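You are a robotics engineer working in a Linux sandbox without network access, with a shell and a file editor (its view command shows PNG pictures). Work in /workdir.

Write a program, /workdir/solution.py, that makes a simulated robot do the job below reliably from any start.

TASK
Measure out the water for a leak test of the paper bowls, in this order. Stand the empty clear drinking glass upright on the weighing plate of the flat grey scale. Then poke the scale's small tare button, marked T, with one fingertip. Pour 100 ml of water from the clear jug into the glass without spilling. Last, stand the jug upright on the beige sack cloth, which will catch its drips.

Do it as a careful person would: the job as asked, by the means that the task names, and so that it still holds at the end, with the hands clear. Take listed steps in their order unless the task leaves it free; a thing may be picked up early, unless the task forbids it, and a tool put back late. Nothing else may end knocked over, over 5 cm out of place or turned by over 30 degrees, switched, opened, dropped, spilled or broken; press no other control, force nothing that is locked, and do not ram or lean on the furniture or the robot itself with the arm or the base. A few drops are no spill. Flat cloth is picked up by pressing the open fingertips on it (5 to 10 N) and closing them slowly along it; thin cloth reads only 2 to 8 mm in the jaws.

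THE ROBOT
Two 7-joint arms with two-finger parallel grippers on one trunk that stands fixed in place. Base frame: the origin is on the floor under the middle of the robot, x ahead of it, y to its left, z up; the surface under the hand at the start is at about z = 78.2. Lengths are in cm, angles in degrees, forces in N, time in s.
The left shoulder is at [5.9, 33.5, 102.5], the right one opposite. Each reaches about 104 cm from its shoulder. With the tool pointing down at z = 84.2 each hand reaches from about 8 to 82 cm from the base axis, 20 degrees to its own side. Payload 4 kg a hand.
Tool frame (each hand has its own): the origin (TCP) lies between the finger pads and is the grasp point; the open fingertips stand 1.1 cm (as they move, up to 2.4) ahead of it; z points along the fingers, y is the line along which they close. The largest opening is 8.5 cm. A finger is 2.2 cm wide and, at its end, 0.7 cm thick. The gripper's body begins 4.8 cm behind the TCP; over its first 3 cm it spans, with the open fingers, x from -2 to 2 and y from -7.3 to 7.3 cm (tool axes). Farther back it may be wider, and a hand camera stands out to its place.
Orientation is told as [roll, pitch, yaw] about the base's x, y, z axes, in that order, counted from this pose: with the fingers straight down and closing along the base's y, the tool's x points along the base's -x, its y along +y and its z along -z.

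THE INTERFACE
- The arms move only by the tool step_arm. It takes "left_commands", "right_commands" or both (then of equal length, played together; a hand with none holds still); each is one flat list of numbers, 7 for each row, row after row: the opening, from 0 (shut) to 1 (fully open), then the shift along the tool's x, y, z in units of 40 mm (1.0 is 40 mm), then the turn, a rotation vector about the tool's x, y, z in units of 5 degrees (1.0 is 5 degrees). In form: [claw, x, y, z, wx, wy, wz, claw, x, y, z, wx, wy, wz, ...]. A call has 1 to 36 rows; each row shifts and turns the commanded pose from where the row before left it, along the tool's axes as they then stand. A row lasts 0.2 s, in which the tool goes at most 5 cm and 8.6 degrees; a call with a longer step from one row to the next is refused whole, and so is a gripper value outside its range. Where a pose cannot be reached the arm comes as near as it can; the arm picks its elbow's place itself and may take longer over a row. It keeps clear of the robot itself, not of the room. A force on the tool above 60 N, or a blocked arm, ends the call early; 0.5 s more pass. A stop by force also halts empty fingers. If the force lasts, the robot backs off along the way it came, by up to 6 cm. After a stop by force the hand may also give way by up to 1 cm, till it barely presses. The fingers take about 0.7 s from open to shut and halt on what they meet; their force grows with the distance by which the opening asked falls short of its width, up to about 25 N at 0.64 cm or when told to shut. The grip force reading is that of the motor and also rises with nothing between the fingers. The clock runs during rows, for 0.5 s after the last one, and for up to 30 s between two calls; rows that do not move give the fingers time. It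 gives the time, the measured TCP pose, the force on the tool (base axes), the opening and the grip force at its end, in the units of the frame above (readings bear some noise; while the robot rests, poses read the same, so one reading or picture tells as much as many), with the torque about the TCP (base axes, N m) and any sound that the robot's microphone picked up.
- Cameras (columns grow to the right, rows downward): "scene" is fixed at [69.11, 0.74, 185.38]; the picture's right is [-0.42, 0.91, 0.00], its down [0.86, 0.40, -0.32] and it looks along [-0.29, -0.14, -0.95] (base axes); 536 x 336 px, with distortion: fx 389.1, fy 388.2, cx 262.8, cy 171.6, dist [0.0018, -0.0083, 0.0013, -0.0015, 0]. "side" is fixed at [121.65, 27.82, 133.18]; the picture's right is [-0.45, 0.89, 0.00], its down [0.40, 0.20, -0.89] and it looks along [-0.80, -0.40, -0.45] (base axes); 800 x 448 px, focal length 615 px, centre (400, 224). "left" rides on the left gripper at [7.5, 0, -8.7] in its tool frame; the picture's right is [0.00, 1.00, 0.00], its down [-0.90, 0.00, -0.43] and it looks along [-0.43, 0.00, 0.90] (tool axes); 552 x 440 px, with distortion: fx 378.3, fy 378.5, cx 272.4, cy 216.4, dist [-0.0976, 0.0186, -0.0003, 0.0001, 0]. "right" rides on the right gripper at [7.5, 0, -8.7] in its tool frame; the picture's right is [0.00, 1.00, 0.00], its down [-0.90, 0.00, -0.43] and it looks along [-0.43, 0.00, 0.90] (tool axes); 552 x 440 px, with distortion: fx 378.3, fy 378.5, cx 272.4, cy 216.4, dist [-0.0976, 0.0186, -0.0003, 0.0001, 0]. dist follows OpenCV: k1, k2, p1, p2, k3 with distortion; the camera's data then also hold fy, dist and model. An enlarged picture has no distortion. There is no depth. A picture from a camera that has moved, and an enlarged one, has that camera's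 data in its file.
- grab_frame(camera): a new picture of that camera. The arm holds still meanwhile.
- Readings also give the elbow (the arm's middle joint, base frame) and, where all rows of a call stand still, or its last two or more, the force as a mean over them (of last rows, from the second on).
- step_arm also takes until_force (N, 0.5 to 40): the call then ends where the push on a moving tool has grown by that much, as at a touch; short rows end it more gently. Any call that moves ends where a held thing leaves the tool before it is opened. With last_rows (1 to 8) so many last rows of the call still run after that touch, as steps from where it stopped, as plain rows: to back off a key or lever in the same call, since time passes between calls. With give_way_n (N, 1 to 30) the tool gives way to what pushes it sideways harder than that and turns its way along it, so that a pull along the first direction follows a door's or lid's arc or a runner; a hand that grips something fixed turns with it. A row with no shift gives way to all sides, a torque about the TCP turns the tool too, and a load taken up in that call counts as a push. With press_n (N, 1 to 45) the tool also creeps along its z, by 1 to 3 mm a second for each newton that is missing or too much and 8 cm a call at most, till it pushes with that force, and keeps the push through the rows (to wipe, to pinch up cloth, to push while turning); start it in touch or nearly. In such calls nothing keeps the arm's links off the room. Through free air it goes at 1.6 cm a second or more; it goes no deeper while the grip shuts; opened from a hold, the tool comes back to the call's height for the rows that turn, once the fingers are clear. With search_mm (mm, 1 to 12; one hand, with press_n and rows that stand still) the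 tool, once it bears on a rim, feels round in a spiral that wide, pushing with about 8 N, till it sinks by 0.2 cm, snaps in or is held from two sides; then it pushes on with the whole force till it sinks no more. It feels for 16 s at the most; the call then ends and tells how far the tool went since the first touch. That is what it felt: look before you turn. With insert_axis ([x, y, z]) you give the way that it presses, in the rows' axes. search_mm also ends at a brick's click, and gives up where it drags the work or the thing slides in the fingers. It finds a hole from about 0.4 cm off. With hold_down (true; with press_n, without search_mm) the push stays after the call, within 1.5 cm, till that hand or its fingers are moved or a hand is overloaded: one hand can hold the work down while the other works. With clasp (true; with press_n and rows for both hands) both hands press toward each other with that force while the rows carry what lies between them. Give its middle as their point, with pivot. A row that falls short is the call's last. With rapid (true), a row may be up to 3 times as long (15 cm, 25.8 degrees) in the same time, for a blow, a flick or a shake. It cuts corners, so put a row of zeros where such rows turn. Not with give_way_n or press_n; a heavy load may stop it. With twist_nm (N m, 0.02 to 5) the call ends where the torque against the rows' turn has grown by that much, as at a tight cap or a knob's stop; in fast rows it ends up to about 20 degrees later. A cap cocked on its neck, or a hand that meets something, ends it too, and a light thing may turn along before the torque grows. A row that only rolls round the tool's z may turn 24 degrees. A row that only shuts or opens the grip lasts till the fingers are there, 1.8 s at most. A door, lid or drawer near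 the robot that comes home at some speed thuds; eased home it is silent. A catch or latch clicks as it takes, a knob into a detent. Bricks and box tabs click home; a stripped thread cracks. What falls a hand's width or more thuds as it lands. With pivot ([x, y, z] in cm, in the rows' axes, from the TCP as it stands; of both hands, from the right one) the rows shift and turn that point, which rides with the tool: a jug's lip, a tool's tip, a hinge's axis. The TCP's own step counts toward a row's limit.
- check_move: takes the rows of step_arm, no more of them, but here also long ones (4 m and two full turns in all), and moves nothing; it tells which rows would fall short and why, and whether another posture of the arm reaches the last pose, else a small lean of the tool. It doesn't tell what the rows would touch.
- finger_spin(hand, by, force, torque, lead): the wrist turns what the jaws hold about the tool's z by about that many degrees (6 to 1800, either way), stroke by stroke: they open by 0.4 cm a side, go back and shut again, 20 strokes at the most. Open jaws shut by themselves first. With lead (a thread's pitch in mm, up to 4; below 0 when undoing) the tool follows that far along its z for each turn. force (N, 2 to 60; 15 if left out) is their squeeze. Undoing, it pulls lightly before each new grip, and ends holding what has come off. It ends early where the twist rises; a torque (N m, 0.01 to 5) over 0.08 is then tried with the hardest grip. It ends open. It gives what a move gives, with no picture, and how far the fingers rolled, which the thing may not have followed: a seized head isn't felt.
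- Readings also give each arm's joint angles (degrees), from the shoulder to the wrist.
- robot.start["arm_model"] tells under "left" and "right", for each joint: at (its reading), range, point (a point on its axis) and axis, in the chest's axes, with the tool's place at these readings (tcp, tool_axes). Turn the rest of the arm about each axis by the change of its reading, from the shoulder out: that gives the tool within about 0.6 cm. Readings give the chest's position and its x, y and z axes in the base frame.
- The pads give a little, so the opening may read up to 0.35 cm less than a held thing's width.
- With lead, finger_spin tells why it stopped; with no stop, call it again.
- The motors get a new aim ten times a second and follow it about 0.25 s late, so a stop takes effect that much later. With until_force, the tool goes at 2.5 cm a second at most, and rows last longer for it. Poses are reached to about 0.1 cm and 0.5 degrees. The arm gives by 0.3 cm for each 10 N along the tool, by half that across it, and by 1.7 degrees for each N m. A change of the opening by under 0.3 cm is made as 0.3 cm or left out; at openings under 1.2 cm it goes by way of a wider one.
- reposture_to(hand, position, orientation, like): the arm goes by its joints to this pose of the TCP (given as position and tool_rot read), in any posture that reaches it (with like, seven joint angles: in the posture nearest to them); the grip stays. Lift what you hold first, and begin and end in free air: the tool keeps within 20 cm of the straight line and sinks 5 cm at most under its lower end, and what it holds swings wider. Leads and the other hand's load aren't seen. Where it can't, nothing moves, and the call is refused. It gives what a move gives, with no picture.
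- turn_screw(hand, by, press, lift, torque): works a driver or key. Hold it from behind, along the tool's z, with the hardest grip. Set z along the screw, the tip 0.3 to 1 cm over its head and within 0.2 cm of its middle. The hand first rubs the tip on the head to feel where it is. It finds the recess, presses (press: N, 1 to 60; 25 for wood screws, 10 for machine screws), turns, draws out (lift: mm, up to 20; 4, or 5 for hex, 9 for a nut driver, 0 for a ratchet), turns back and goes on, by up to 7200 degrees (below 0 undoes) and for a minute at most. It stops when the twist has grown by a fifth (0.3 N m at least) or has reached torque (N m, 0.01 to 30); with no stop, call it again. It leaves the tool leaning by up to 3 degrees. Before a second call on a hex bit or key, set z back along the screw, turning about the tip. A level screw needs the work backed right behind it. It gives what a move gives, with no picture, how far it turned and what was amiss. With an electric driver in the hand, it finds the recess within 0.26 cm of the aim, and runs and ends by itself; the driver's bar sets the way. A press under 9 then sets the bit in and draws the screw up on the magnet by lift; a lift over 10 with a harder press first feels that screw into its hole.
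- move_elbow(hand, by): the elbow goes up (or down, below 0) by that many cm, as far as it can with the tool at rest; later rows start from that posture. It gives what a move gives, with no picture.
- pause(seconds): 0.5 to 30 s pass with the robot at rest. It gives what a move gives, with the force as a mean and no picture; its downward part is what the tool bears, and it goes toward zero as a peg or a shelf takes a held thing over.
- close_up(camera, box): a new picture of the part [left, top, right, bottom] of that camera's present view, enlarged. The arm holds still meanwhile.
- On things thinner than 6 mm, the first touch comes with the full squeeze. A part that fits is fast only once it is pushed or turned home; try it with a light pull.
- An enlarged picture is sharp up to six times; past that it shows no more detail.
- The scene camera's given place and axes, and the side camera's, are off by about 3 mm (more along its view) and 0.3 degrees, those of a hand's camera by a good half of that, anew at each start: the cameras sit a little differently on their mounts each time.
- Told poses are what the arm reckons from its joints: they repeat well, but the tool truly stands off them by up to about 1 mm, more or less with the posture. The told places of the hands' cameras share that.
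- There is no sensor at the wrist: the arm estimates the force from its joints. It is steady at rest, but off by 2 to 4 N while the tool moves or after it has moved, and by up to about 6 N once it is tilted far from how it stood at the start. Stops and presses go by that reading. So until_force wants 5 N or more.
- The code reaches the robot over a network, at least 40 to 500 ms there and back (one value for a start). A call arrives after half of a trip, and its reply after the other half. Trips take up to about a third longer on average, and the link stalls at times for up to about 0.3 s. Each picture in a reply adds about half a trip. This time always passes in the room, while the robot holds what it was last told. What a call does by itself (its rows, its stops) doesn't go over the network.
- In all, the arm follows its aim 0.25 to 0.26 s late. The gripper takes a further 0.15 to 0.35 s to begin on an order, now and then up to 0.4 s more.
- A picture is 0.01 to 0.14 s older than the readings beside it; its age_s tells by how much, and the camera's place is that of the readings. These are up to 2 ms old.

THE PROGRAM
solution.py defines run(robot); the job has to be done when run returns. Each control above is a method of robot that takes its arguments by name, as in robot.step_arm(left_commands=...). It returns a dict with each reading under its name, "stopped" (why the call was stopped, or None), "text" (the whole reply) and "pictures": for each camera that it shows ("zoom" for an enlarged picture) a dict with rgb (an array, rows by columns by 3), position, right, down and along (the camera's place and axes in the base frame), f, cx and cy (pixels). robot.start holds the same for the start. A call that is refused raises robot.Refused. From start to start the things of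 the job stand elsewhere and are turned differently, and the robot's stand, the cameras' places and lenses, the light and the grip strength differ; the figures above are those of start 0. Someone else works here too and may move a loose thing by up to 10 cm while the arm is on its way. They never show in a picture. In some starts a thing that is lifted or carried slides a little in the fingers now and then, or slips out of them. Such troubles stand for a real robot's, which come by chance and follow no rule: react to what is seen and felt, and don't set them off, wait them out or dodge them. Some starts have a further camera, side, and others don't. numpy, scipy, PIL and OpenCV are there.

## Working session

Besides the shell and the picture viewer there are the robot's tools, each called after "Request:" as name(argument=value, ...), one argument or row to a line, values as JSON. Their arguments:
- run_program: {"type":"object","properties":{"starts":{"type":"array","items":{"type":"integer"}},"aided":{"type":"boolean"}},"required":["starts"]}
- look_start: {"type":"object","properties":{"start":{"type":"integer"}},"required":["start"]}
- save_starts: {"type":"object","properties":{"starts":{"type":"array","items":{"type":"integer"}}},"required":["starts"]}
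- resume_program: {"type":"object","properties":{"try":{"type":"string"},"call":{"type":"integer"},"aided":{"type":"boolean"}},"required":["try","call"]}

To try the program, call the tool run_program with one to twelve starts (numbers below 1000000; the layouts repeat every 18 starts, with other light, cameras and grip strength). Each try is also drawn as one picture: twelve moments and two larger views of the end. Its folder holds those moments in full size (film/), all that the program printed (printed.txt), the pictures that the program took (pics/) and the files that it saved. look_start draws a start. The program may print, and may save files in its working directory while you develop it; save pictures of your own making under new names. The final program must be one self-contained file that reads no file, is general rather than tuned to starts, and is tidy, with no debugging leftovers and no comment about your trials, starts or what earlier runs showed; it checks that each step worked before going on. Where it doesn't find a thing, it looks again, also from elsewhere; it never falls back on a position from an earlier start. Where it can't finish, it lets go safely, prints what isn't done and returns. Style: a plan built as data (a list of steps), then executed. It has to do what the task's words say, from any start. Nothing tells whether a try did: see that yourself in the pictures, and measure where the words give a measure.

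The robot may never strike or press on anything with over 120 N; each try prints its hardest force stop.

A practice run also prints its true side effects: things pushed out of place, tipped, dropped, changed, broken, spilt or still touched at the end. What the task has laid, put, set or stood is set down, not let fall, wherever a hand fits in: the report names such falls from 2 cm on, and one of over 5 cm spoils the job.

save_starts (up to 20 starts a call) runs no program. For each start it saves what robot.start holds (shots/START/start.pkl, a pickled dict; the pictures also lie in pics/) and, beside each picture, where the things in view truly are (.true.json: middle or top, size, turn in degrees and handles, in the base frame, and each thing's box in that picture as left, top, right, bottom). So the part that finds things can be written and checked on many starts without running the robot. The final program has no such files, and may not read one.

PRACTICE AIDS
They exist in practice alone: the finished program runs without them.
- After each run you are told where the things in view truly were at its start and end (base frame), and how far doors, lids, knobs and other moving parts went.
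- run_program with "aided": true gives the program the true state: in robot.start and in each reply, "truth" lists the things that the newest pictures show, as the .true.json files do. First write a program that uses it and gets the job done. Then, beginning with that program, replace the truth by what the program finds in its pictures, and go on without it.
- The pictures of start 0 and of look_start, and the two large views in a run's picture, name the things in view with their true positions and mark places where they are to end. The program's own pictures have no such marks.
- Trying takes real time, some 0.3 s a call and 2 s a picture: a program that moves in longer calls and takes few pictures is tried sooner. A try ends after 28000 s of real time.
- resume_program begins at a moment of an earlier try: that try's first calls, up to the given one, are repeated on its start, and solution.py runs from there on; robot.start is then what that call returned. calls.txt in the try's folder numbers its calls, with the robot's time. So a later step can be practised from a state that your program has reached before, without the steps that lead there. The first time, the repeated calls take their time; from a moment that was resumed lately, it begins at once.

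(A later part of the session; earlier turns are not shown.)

View /workdir/dev/a.png

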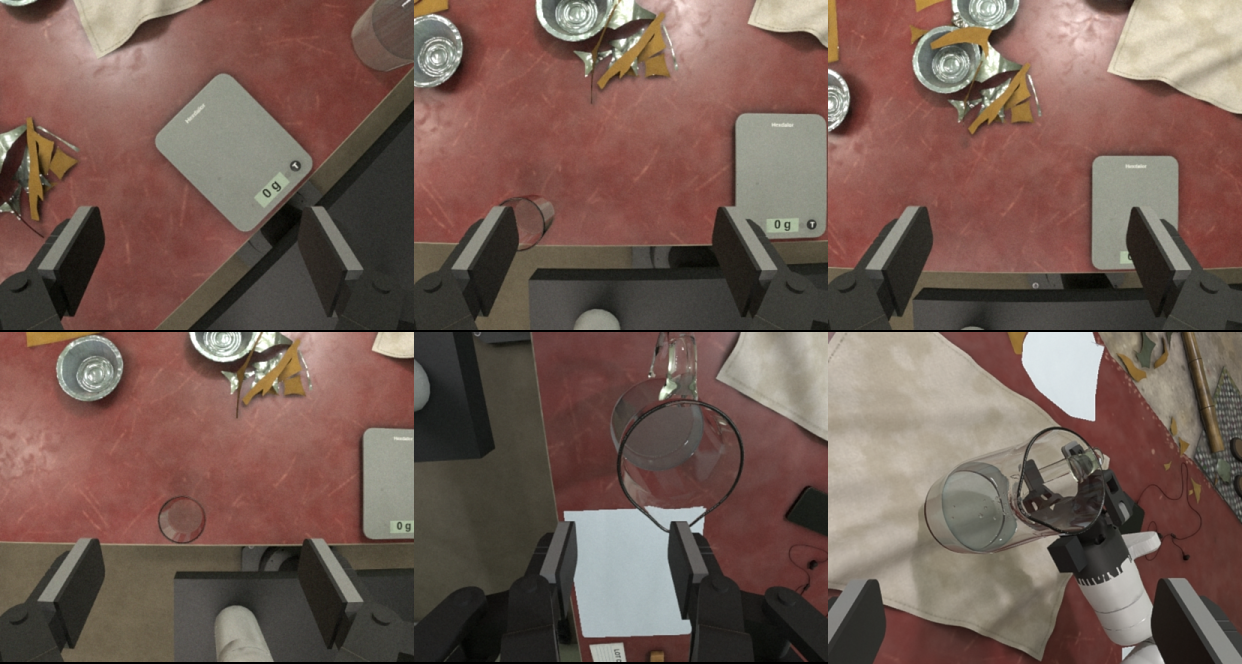

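```bash
cd /workdir; ls; wc -l src/*.py; cat src/10_head.py src/20_arm.py src/30_view.py
```

```text
__pycache__
dev
pics
runs
shots
solution.py
src
start0
  154 src/10_head.py
  229 src/20_arm.py
   44 src/30_view.py
  228 src/40_eyes.py
   69 src/50_plans.py
  438 src/60_job.py
 1162 total
"""Measure 100 ml of water: glass on the scale, tare, pour from the jug, jug on the cloth.

Lengths are in cm, angles in degrees, forces in N. A pose is a pair (position, rotation matrix).
"""
import math
import re
from collections import namedtuple

import cv2
import numpy as np
from scipy.optimize import least_squares
from scipy.spatial.transform import Rotation

X, Y, UP = np.eye(3)
TABLE = 78.2

# The hand, in its tool frame.
FINGERS_DOWN = np.diag([-1.0, 1.0, -1.0])
CAMERA_AT = np.array([7.5, 0.0, -8.7])
CAMERA_AXES = np.column_stack([[0, 1, 0], [-0.9025, 0, -0.4305], [-0.4305, 0, 0.9025]])
OPEN_FINGERTIP = np.array([0.0, 4.55, 1.1])

# A vessel's origin is the middle of its foot. Its rim is given as (angle from its x axis, radius),
# its handle by how far it stands out along that axis.
Vessel = namedtuple("Vessel", "height rim handle")
GLASS = Vessel(9.2, [(0, 3.82), (180, 3.82)], 0.0)
GLASS_GRIP = np.array([0.0, 0.0, 6.8])

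JUG = Vessel(21.0, [(0, 4.62), (45, 4.7), (90, 4.87), (135, 5.1), (150, 5.23), (158, 5.47), (173, 6.26), (180, 6.38)], 10.0)
JUG_LIP = np.array([-6.5, 0.0, 21.0])
JUG_KILOS = 1.6

# The scale's origin is the middle of its top; x points from the display to the weighing plate.
SCALE_TOP = TABLE + 1.8
SCALE_HALF = np.array([11.0, 8.5])
PLATE_AT = np.array([1.8, 0.0, 0.0])
BUTTON_AT = np.array([-8.6, -5.5, 0.3])
BUTTON_CONTRAST = 0.25
DISPLAY_AT = np.array([-8.6, 0.0, 0.0])
DISPLAY_CORNERS = DISPLAY_AT + [[x, y, 0.0] for x in (-2.5, 2.5) for y in (-5.0, 5.0)]

GLYPH_SHEET = """
 +###+ | +##+  | +###+ | +###+ |   +#+ |+#####+| +###+ |#######| +###+ | +###+ | +##++#|
+#+++#+|+###+  |+#+++#+|+#+++#+|   ### |+#++++ | ##++#+|+++++##|+#+ +#+|+#++##+|+#+ +##|
##   #+|+ +#+  |++   ##|++   ##|  ++## |+#     |+#     |    +#+|+#   #+|##   #+|##   ##|
##   ##|  +#+  |     #+|    +#+|  # ## |+#+++  |## ++  |    #+ |+#+ +#+|##   ##|##   ##|
##   ##|  +#+  |    ##+|  +##+ | #+ ## |######+|######+|   +#  | +###+ |##+ +##|##   ##|
##   ##|  +#+  |   ##+ |   +##+|+#  ## |++   ##|##+ +##|   #+  |+#+++#+| ######|+#+ +##|
##   ##|  +#+  | +##   |     ##|#+++##+|     ##|##   ##|  +#   |##   ##|  ++ ##| ###+##|
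+#   #+|  +#+  | ##    |+#   ##|#######|++   ##|+#   ##|  ##   |##   ##| +   #+|     ##|
+##+## |  +#+  |##+++++|+#+++#+|    ## |+#++##+|+##++#+| +#+   |+#+ +#+|+#++## |+#+ +#+|
 +###+ |#######|#######| +###+ |    ## | +###+ | +###+ | +#+   | +###+ | +##+  | +###+ |
"""
GLYPHS = {sign: np.array([[" +#".index(dot) / 2 for dot in line.split("|")[k]] for line in GLYPH_SHEET.strip("\n").split("\n")])
          for k, sign in enumerate("0123456789g")}

TARGET_GRAMS = 100
STOPPING_TIME = 1.3


class Trouble(Exception):
    """A step did not work; it may be tried again."""


class Undone(Trouble):
    """What an earlier step did no longer holds."""


# ---------------------------------------------------------------- geometry

def unit(v):
    v = np.asarray(v, float)
    return v / np.linalg.norm(v)


def turn(axis, degrees):
    return cv2.Rodrigues(unit(axis) * math.radians(degrees))[0]


def turn_vector(rotation):
    return Rotation.from_matrix(rotation).as_rotvec()


def angle_between(a, b):
    return math.degrees(np.linalg.norm(turn_vector(a.T @ b)))


def heading(degrees):
    return np.array([math.cos(math.radians(degrees)), math.sin(math.radians(degrees)), 0.0])


def bearing(v):
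    return math.degrees(math.atan2(v[1], v[0]))


def wrap(degrees):
    return (degrees + 180.0) % 360.0 - 180.0


def at_height(point, z):
    return np.array([point[0], point[1], z], float)


def level_distance(a, b):
    return math.hypot(a[0] - b[0], a[1] - b[1])


def compose(outer, inner):
    return outer[0] + outer[1] @ inner[0], outer[1] @ inner[1]


def invert(pose):
    return -pose[1].T @ pose[0], pose[1].T


def place(pose, points):
    return np.asarray(points, float) @ pose[1].T + pose[0]


def shifted(pose, by):
    return pose[0] + by, pose[1]


def between(start, end, step, angle):
    """Poses from just after start to end, at most step cm and angle degrees apart."""
    spin = turn_vector(start[1].T @ end[1])
    count = max(1, math.ceil(np.linalg.norm(end[0] - start[0]) / step),
                math.ceil(math.degrees(np.linalg.norm(spin)) / angle))
    return [(start[0] + (end[0] - start[0]) * k / count, start[1] @ cv2.Rodrigues(spin * k / count)[0])
            for k in range(1, count + 1)]


def subdivide(start, poses, step, angle):
    fine = []
    for pose in poses:
        fine += between(start, pose, step, angle)
        start = pose
    return fine


def tool_axes(z, x):
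    z = unit(z)
    x = unit(x - z * (x @ z))
    return np.column_stack([x, np.cross(z, x), z])


def view_pose(eye, target, down):
    """The tool pose that has the hand's camera at eye, looking at target."""
    along = unit(target - eye)
    down = unit(down - along * (down @ along))
    axes = Rotation.from_matrix(np.column_stack([np.cross(down, along), down, along]) @ CAMERA_AXES.T).as_matrix()
    return eye - axes @ CAMERA_AT, axes


# ---------------------------------------------------------------- the arms

class Chain:
    """One arm's kinematics, used to choose postures that keep clear of the joints' limits."""

    ROOM_WEIGHT = np.array([0.5, 1.0, 0.5, 1.5, 0.5, 1.5, 0.5])

    def __init__(self, start, hand):
        model = start["arm_model"][hand]
        chest = np.array(start["chest axes"], float).T
        origin = np.array(start["chest position"], float)
        self.rest = np.radians(model["at"])
        self.low, self.high = np.radians(model["range"]).T
        self.points = np.array(model["point"]) @ chest.T + origin
        self.axes = np.array([unit(chest @ axis) for axis in model["axis"]])
        self.tool = (chest @ model["tcp"] + origin,
                     Rotation.from_matrix(chest @ np.array(model["tool_axes"]).T).as_matrix())
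        self.cross = np.array([np.cross(np.eye(3), axis) for axis in self.axes])
        self.cross_squared = self.cross @ self.cross
        self.shoulder = self.points[1]

    def forward(self, joints):
        """The tool's pose, and a point on each joint's axis with that axis."""
        change = (joints - self.rest)[:, None, None]
        turns = np.eye(3) + np.sin(change) * self.cross + (1 - np.cos(change)) * self.cross_squared
        shift, spin = np.zeros(3), np.eye(3)
        points, axes = np.empty((7, 3)), np.empty((7, 3))
        for k in range(7):
            points[k], axes[k] = spin @ self.points[k] + shift, spin @ self.axes[k]
            spin = spin @ turns[k]
            shift = points[k] - spin @ self.points[k]
        return compose((shift, spin), self.tool), points, axes

    def solve(self, pose, joints, settling=0):
        """Joints near the given ones that reach the pose, or None. Settling rounds raise the elbow."""
        for k in range(settling + 15):
            (position, spin), points, axes = self.forward(joints)
            miss = np.r_[(pose[0] - position) / 30, cv2.Rodrigues(pose[1] @ spin.T)[0].ravel()]
            size = np.linalg.norm(miss)
            if size < 4e-3 and k > max(0, settling):
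                return joints
            jacobian = np.vstack([np.cross(axes, position - points).T / 30, axes.T])
            inverse = jacobian.T @ np.linalg.inv(jacobian @ jacobian.T + 1e-3 * np.eye(6))
            wish = np.zeros(7)
            if k <= settling:
                wish = 0.2 * (np.clip(0.5 - (joints - self.low), 0, 1) - np.clip(0.5 - (self.high - joints), 0, 1))
            if k < settling:
                wish[:3] += np.cross(axes[:3], points[3] - points[:3])[:, 2] / 140
            step = inverse @ (miss * min(1.0, 0.5 / max(size, 1e-9)) - jacobian @ wish) + wish
            joints = np.clip(joints + step, self.low, self.high)
        return None

    def room(self, joints, kilos=0.0):
        """How far a posture is from the joints' limits, a low elbow and an overloaded shoulder, in weighted degrees."""
        free = np.degrees(np.minimum(joints - self.low, self.high - joints)) * self.ROOM_WEIGHT
        (tcp, _), points, axes = self.forward(joints)
        elbow, wrist = points[3], points[5]
        weights = 2.5 * (elbow - self.shoulder) + 2.8 * (wrist - self.shoulder) + (0.9 + kilos) * (tcp - self.shoulder)
        moment = abs(weights @ np.cross(UP, axes[1]))
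        return min(free.min(), math.degrees(joints[3]) - 15, 2 * (elbow[2] - self.shoulder[2] - 5), (450 - moment) / 2)

    def postures(self, pose):
        """The distinct elbow-up postures that reach the pose."""
        wrist = pose[0] - 31 * pose[1][:, 2] - self.shoulder
        if not 22 < np.linalg.norm(wrist) < 74:
            return []
        swing = math.atan2(wrist[1], wrist[0]) * self.axes[0][2]
        found = []
        for roll in (-2.0, 0.0, 2.0):
            seeds = [np.array([swing, 0.3, 0.0, 1.7, roll, bend, twist])
                     for bend in (-1.1, 1.1) for twist in (-2.6, -1.3, 0.0, 1.3, 2.6)]
            seeds.sort(key=lambda seed: angle_between(self.forward(seed)[0][1], pose[1]))
            for seed in seeds[:2]:
                joints = self.solve(pose, seed, settling=25)
                if joints is not None and all(np.abs(joints - other)[4:].max() > 1 for other in found):
                    found.append(joints)
        return found

    def trace(self, joints, poses, kilos=0.0):
        """The least room met on the way through the poses; very low if one is out of reach."""
        least = self.room(joints, kilos)
        for pose in subdivide(self.forward(joints)[0], poses, 4.0, 10.0):
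            joints = self.solve(pose, joints)
            if joints is None:
                return -100.0
            least = min(least, self.room(joints, kilos))
        return least


class Arm:
    """Moves of one hand, each checked against the readings."""

    def __init__(self, link, hand):
        self.link, self.hand = link, hand
        self.chain = Chain(link.robot.start, hand)
        self.opening = 1.0

    def reading(self, name):
        return self.link.readings[f"{self.hand}_{name}"]

    @property
    def pose(self):
        spin = Rotation.from_euler("xyz", self.reading("tool_rot"), degrees=True).as_matrix()
        return np.array(self.reading("position"), float), spin @ FINGERS_DOWN

    @property
    def joints(self):
        return np.radians(self.reading("joint angles"))

    @property
    def width(self):
        return self.reading("width")

    def rows(self, poses, start):
        rows = []
        for pose in poses:
            shift, spin = compose(invert(start), pose)
            rows.append([self.opening, *(shift / 4), *(np.degrees(turn_vector(spin)) / 5)])
            start = pose
        return rows

    def send(self, call, rows, **options):
        return self.link.call(call, **{f"{self.hand}_commands": [float(v) for row in rows for v in row]}, **options)

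    def follow(self, poses, step=3.5, angle=7.0, start=None, **options):
        """Go through the poses at step cm and angle degrees a row. Tells why it stopped early, if it did."""
        start = start or self.pose
        rows = self.rows(subdivide(start, poses, step, angle), start)
        for first in range(0, len(rows), 36):
            stopped = self.send("step_arm", rows[first:first + 36], **options)["stopped"]
            if stopped:
                return stopped
        return None

    def miss(self, pose):
        """How far the tool is from a pose; four degrees count as one cm."""
        return max(np.linalg.norm(self.pose[0] - pose[0]), angle_between(self.pose[1], pose[1]) / 4)

    def go(self, poses, step=3.5, angle=7.0, within=0.4, **options):
        """Like follow, but the last pose has to be reached."""
        stopped = self.follow(poses, step, angle, **options)
        for _ in range(2):
            if not stopped and within < self.miss(poses[-1]) < 3.0:
                stopped = self.follow(poses[-1:], step, angle, **{"until_force": 12, **options})
        if stopped or self.miss(poses[-1]) > max(2 * within, 0.5):
            raise Trouble(f"the {self.hand} hand did not get there: {stopped or 'out of reach'}")

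    def can_follow(self, poses):
        """Whether the robot itself finds all of these poses in reach from where it is."""
        try:
            reply = self.send("check_move", self.rows(poses, self.pose))
        except self.link.robot.Refused:
            return False
        return "every row is in reach" in reply["text"]

    def rise(self, height):
        if self.pose[0][2] < height - 0.5:
            self.follow([(at_height(self.pose[0], height), self.pose[1])])

    def swing(self, pose, joints):
        """Go through free air to a pose, in the given posture. Tells whether it got there."""
        if np.abs(joints - self.joints)[3:].max() < 0.6 and self.chain.trace(self.joints, [pose]) > 10:
            self.follow([pose])
        else:
            angles = Rotation.from_matrix(pose[1] @ FINGERS_DOWN).as_euler("xyz", degrees=True)
            try:
                self.link.call("reposture_to", hand=self.hand, position=pose[0].tolist(),
                               orientation=angles.tolist(), like=np.degrees(joints).tolist())
            except self.link.robot.Refused:
                if self.can_follow([pose]):
                    self.follow([pose])
        return self.miss(pose) < 1.5

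    def ranked(self, ways, kilos):
        """The ways (lists of poses) that the arm can take, best first, each as (index, starting posture).

        Ample room counts for little more than enough, and earlier ways and nearer postures are preferred.
        """
        found = []
        for index, way in enumerate(ways):
            for joints in self.chain.postures(way[0]):
                room = self.chain.trace(joints, way[1:], kilos)
                if room > 2:
                    travel = np.abs(joints - self.joints).max() + (5 if joints[5] < 0 else 0)
                    found.append((min(room, 20) + 0.05 * room - 0.5 * index - travel, index, joints))
        return [item[1:] for item in sorted(found, key=lambda item: -item[0])]

    def begin(self, ways, kilos=0.0):
        """Swing to the start of the best of these ways and tell its index."""
        for index, joints in self.ranked(ways, kilos)[:6]:
            way = ways[index]
            if self.swing(way[0], joints) and (len(way) == 1 or self.can_follow(way[1:])):
                return index
        raise Trouble(f"the {self.hand} arm finds no way")

    def grip(self, opening):
        self.opening = opening
        self.send("step_arm", [[opening, 0, 0, 0, 0, 0, 0]] * 2)
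        return self.width


class Link:
    """The robot's controls, with the newest readings kept."""

    def __init__(self, robot):
        self.robot = robot
        self.readings = robot.start

    def call(self, name, **arguments):
        reply = getattr(self.robot, name)(**arguments)
        if "left_position" in reply:
            self.readings = reply
        return reply

    def picture(self, camera):
        return View(self.call("grab_frame", camera=camera)["pictures"][camera], camera)

    def close_up(self, view, points):
        """An enlarged picture of the part of a view that shows the points; None if they lie outside it."""
        pixels = view.project(points)
        low = np.maximum(pixels.min(axis=0), 0).astype(int)
        high = np.minimum(pixels.max(axis=0) + 1, view.size).astype(int)
        if (high - low).min() < 12:
            return None
        reply = self.call("close_up", camera=view.camera, box=[*low.tolist(), *high.tolist()])
        NOTE['clock'] = reply.get('clock', -1)
        return View(reply["pictures"]["zoom"], view.camera)


# ---------------------------------------------------------------- pictures

class View:
    """A picture with its camera's geometry."""

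    def __init__(self, picture, camera):
        self.camera = camera
        self.rgb = np.ascontiguousarray(picture["rgb"])
        self.size = np.array(self.rgb.shape[1::-1])
        self.eye = np.array(picture["position"], float)
        self.axes = np.array([picture["right"], picture["down"], picture["along"]], float)
        self.focal = np.array([picture["f"], picture.get("fy", picture["f"])], float)
        self.centre = np.array([picture["cx"], picture["cy"]], float)
        self.distortion = np.array(picture.get("dist", np.zeros(5)), float)

    def project(self, points):
        local = (np.asarray(points, float) - self.eye) @ self.axes.T
        depth = np.maximum(local[..., 2], 1e-3)
        x, y = np.clip(local[..., 0] / depth, -3, 3), np.clip(local[..., 1] / depth, -3, 3)
        k1, k2, p1, p2, k3 = self.distortion
        r2 = np.minimum(x * x + y * y, 2.0)
        radial = 1 + r2 * (k1 + r2 * (k2 + r2 * k3))
        bent = np.stack([x * radial + 2 * p1 * x * y + p2 * (r2 + 2 * x * x),
                         y * radial + p1 * (r2 + 2 * y * y) + 2 * p2 * x * y], axis=-1)
        return bent * self.focal + self.centre

    def shows(self, points, margin=2):
        """Which of the points lie in the picture."""
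        pixels = self.project(points)
        ahead = (np.asarray(points, float) - self.eye) @ self.axes[2] > 1
        return ahead & (pixels >= margin).all(axis=-1) & (pixels < self.size - margin).all(axis=-1)

    def sample(self, image, points):
        """The values of an image of this view at a two-dimensional array of points."""
        pixels = self.project(points).astype(np.float32)
        return cv2.remap(image, pixels, None, cv2.INTER_LINEAR, borderMode=cv2.BORDER_REPLICATE)


def grid(pose, xs, ys):
    """Points in the plane of a pose: x changes from row to row, y from column to column."""
    x, y = np.meshgrid(xs, ys, indexing="ij")
    return place(pose, np.stack([x, y, np.zeros_like(x)], axis=-1))
```

```bash
cd /workdir; cat src/40_eyes.py
```

```text
def logarithm(rgb):
    return np.log(rgb.astype(np.float32) + 8)


def darker_than_around(image, width):
    """How much darker each pixel is than its surroundings, for details narrower than width pixels."""
    size = int(width) | 1
    return cv2.morphologyEx(image, cv2.MORPH_BLACKHAT, cv2.getStructuringElement(cv2.MORPH_ELLIPSE, (size, size)))


def table_frame(centre, height):
    return at_height(centre, height), np.eye(3)


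def ticks(reach, pitch):
    count = round(reach / pitch)
    return np.arange(-count, count + 1) * pitch


def sweep(view, feature, frame, reach, pitch, pattern, size, yaws):
    """Where in the plane of a frame a pattern fits best, as (score, pose).

    feature makes numbers for each point out of the plane's picture. pattern(x, y) gives the weights
    for these numbers, up to size from its origin, which is sought within reach of the frame's.
    """
    wide, near = ticks(reach + size, pitch), ticks(size, pitch)
    points = grid(frame, wide, wide)
    image = feature(view.sample(view.rgb, points)).astype(np.float32)
    image[~view.shows(points)] = 0
    best = -np.inf, None
    for yaw in yaws:
        local = grid((np.zeros(3), turn(UP, -yaw)), near, near)
        weights = pattern(local[..., 0], local[..., 1]).astype(np.float32)
        scores = cv2.matchTemplate(image, weights / weights[weights > 0].sum(), cv2.TM_CCORR)
        row, column = np.unravel_index(scores.argmax(), scores.shape)
        if scores[row, column] > best[0]:
            best = scores[row, column], (points[row + len(near) // 2, column + len(near) // 2], frame[1] @ turn(UP, yaw))
    return best


# ---------------------------------------------------------------- the scale and the cloth

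def redness(rgb):
    """From 0 for grey and beige things to 1 for the red table."""
    smooth = cv2.GaussianBlur(rgb.astype(np.float32), (0, 0), 1.0) + 4
    return np.clip((smooth[..., 0] / smooth[..., 1] - 1.3) / 0.2, 0, 1)


def paleness(rgb):
    """From 0 for the table and for dark things to 1 for what is lighter than the table and not red."""
    red, green = redness(rgb), cv2.GaussianBlur(rgb[..., 1].astype(np.float32), (0, 0), 1.0)
    if (red > 0.9).sum() < 50:
        return np.zeros_like(red)
    return (1 - red) * np.clip((green / np.median(green[red > 0.9]) - 1.1) / 0.3, 0, 1)


def scale_pattern(x, y):
    outside = np.hypot(np.maximum(abs(x) - SCALE_HALF[0] + 3, 0), np.maximum(abs(y) - SCALE_HALF[1] + 3, 0)) - 3
    return np.clip(-outside / 0.4, -1, 1) * (abs(outside + 0.2) < 1.8)


def button_pattern(x, y):
    radius = np.hypot(x, y)
    return ((0.45 < radius) & (radius < 0.9)) - 0.6 * ((0.95 < radius) & (radius < 1.4))


def fit_to_button(view, scale):
    """A guess of the scale's pose, shifted to where its dark tare button is seen, as (contrast, pose)."""
    contrast, button = sweep(view, lambda rgb: darker_than_around(logarithm(rgb[..., 1]), 40),
                             (place(scale, BUTTON_AT), scale[1]), 1.2, 0.06, button_pattern, 1.5, [0])
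    return contrast, (button[0] - scale[1] @ BUTTON_AT, scale[1])


def find_scale(view, near, reach):
    """The scale's pose, by its outline and its tare button; None if it is not to be seen."""
    _, rough = sweep(view, paleness, table_frame(near, SCALE_TOP), reach, 0.4, scale_pattern, 15, range(0, 180, 5))
    score, outline = sweep(view, paleness, rough, 1.5, 0.15, scale_pattern, 15, np.arange(-4, 4.1, 0.5))
    contrast, scale = max((fit_to_button(view, (outline[0], outline[1] @ turn(UP, yaw))) for yaw in (0, 180)),
                          key=lambda item: item[0])
    NOTE.update(score=score, contrast=contrast)
    return scale if score > 0.45 and contrast > BUTTON_CONTRAST else None


def read_display(view, scale):
    """The grams that the scale shows; None if they cannot be read."""
    pitch = 1 / 30
    display = place(scale, DISPLAY_AT), scale[1] @ turn(UP, 180)
    grey = view.sample(view.rgb, grid(display, ticks(1.7, pitch), ticks(3.6, pitch)))[..., 1]
    ink = (cv2.GaussianBlur(grey, (0, 0), 0.8) < 0.55 * np.median(grey)).astype(np.uint8)
    _, _, boxes, _ = cv2.connectedComponentsWithStats(ink)
    text = ""
    for left, top, width, height, _ in sorted(boxes[1:].tolist()):
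        if min(left, top) == 0 or left + width == ink.shape[1] or top + height == ink.shape[0] or width * pitch < 0.3:
            continue
        if height * pitch < 0.5:
            text += "-"
            continue
        for part in np.array_split(ink[top:top + height, left:left + width], max(1, round(width / height / 0.75)), axis=1):
            sample = cv2.resize(part.astype(np.float32), (7, 10), interpolation=cv2.INTER_AREA)
            error, sign = min((np.abs(sample - glyph).mean(), sign) for sign, glyph in GLYPHS.items())
            NOTE['err'] = max(NOTE.get('err', 0), error)
            text += sign if error < 0.22 else "?"
    return int(text[:-1]) if re.fullmatch(r"-?\d{1,4}g", text) else None


def find_cloth(view, near):
    """Places well inside the cloth, beginning just short of its middle."""
    pitch = 0.5
    points = grid(table_frame(near, TABLE), ticks(40, pitch), ticks(40, pitch))
    pale = ((paleness(view.sample(view.rgb, points)) > 0.5) & view.shows(points)).astype(np.uint8)
    pale = cv2.morphologyEx(pale, cv2.MORPH_CLOSE, np.ones((5, 5), np.uint8))
    depth = cv2.distanceTransform(np.pad(pale, 1), cv2.DIST_L2, 5)[1:-1:4, 1:-1:4] * pitch
    points = points[::4, ::4]
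    NOTE.update(depth=depth.max())
    if depth.max() < 14:
        return None
    middle = points[depth > 0.75 * depth.max()].mean(axis=0)
    inside = points[(depth > 9.5) & (np.linalg.norm(points - middle, axis=-1) < depth.max())]
    return sorted(inside, key=lambda point: level_distance(point, middle - 7 * unit(at_height(middle, 0))))


def covered_by_cloth(view, spot):
    """Whether nothing of the red table shows around a spot."""
    points = grid(table_frame(spot, TABLE), ticks(7.5, 0.25), ticks(7.5, 0.25))
    around = np.linalg.norm(points - spot, axis=-1) < 7.5
    return view.shows(points).all() and redness(view.sample(view.rgb, points))[around].mean() < 0.1


# ---------------------------------------------------------------- the glass and the jug

def dark_lines(rgb, width):
    grey = cv2.GaussianBlur(logarithm(cv2.cvtColor(rgb, cv2.COLOR_RGB2GRAY)), (0, 0), width / 9)
    return np.minimum(darker_than_around(grey, width), 0.4)


def lines_and_glints(rgb):
    green = cv2.GaussianBlur(logarithm(rgb[..., 1]), (0, 0), 0.7)
    glints = np.minimum(darker_than_around(green, 7) + darker_than_around(-green, 7), 0.4)
    return np.dstack([dark_lines(rgb, 7), glints])


def around_rim(vessel, pose):
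    """The corners of a square around a vessel's rim and handle."""
    reach = max(vessel.handle, vessel.rim[-1][1]) + 2
    return place(pose, [[x, y, vessel.height] for x in (-reach, reach) for y in (-reach, reach)])


def rim_radius(vessel, degrees):
    return np.interp(np.abs(wrap(degrees)), *zip(*vessel.rim))


def rim_points(vessel, degrees):
    radius, angle = rim_radius(vessel, degrees), np.radians(degrees)
    return np.column_stack([radius * np.cos(angle), radius * np.sin(angle), np.full(len(angle), vessel.height)])


def locate(view, vessel, guess, reach, yaws, slack):
    """The pose of a clear vessel, by the dark line of its rim, as (share of the rim seen, pose).

    It is sought within reach of the guess and at these yaws from it, and then fitted.
    slack tells how free it is to shift along its axes and to turn about them.
    """
    def pattern(x, y):
        off = ((np.hypot(x, y) - rim_radius(vessel, np.degrees(np.arctan2(y, x)))) / 0.3) ** 2
        handle = (6 < x) * (x < vessel.handle) * np.interp(abs(y), [1.0, 1.6, 2.6, 3.0], [0.6, -0.5, -0.5, 0])
        return np.dstack([(1 - off) * np.exp(-off / 2), handle])

    top = np.array([0.0, 0.0, vessel.height])
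    _, rim = sweep(view, lines_and_glints, (place(guess, top), guess[1]), reach, 0.125, pattern, max(5, vessel.handle), yaws)
    rough = rim[0] - rim[1] @ top, rim[1]

    def pose_of(change):
        spin = cv2.Rodrigues(np.radians(change[3:]))[0]
        return compose(rough, (change[:3] + top - spin @ top, spin))

    angles = np.arange(0.0, 360.0, 3.0)
    outline = rim_points(vessel, angles)
    tangents = rim_points(vessel, angles + 1) - rim_points(vessel, angles - 1)
    per_cm = view.focal[0] / np.linalg.norm(rim[0] - view.eye)
    lines = dark_lines(view.rgb, max(5, 0.9 * per_cm))
    change = np.zeros(6)
    for span in (0.6, 0.4, 0.25, 0.15):
        pose = pose_of(change)
        pixels = view.project(place(pose, outline))
        along = view.project(place(pose, outline + tangents)) - pixels
        normals = along[:, ::-1] * [1, -1] / np.linalg.norm(along, axis=1, keepdims=True)
        offsets = np.linspace(-span, span, 25) * per_cm
        probes = (pixels[:, None] + offsets[:, None] * normals[:, None]).astype(np.float32)
        profiles = cv2.remap(lines, probes, None, cv2.INTER_LINEAR)
        strength = profiles.max(axis=1)
        peaks = np.maximum(profiles - 0.8 * strength[:, None], 0) + 1e-9
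        targets = pixels + normals * (peaks @ offsets / peaks.sum(axis=1))[:, None]

        def misfit(trial):
            gaps = ((view.project(place(pose_of(trial), outline)) - targets) * normals).sum(axis=1) / per_cm
            return np.r_[np.arctan(gaps / 0.12) * strength / 0.4, trial / slack]

        change = least_squares(misfit, change, x_scale=slack, max_nfev=20).x
    NOTE.update(strength=strength.mean())
    return (strength > 0.15).mean(), pose_of(change)


def find_glass(view, near, reach, scale):
    """The middle of the glass's foot, on the table or on the scale; None if it is not to be seen upright."""
    found = []
    for level in (TABLE, SCALE_TOP):
        seen, (foot, _) = locate(view, GLASS, table_frame(near, level), reach, [0], np.array([5, 5, 0.1, 0.5, 0.5, 0.1]))
        NOTE[f'g{level}'] = seen
        if seen > 0.6 and (scale_distance(scale, foot) == 0) == (level == SCALE_TOP):
            found.append((seen, at_height(foot, level)))
    return max(found, key=lambda item: item[0])[1] if found else None


def find_jug(view, near, reach):
    """The pose of the standing jug; None if it is not to be seen."""
    seen, jug = locate(view, JUG, table_frame(near, TABLE), reach, range(0, 360, 10), np.array([5, 5, 0.1, 0.3, 0.3, 30]))
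    NOTE.update(seen=seen)
    return (at_height(jug[0], TABLE), jug_axes(bearing(jug[1][:, 0]))) if seen > 0.6 else None


def follow_jug(view, guess):
    """The pose of the jug where it is nearly known; None if it is not there."""
    seen, jug = locate(view, JUG, guess, 3.0, range(-20, 21, 5), np.array([1.0, 1.0, 0.3, 0.5, 0.5, 10]))
    NOTE.update(seen=seen)
    return jug if seen > 0.55 else None

NOTE = {}
```

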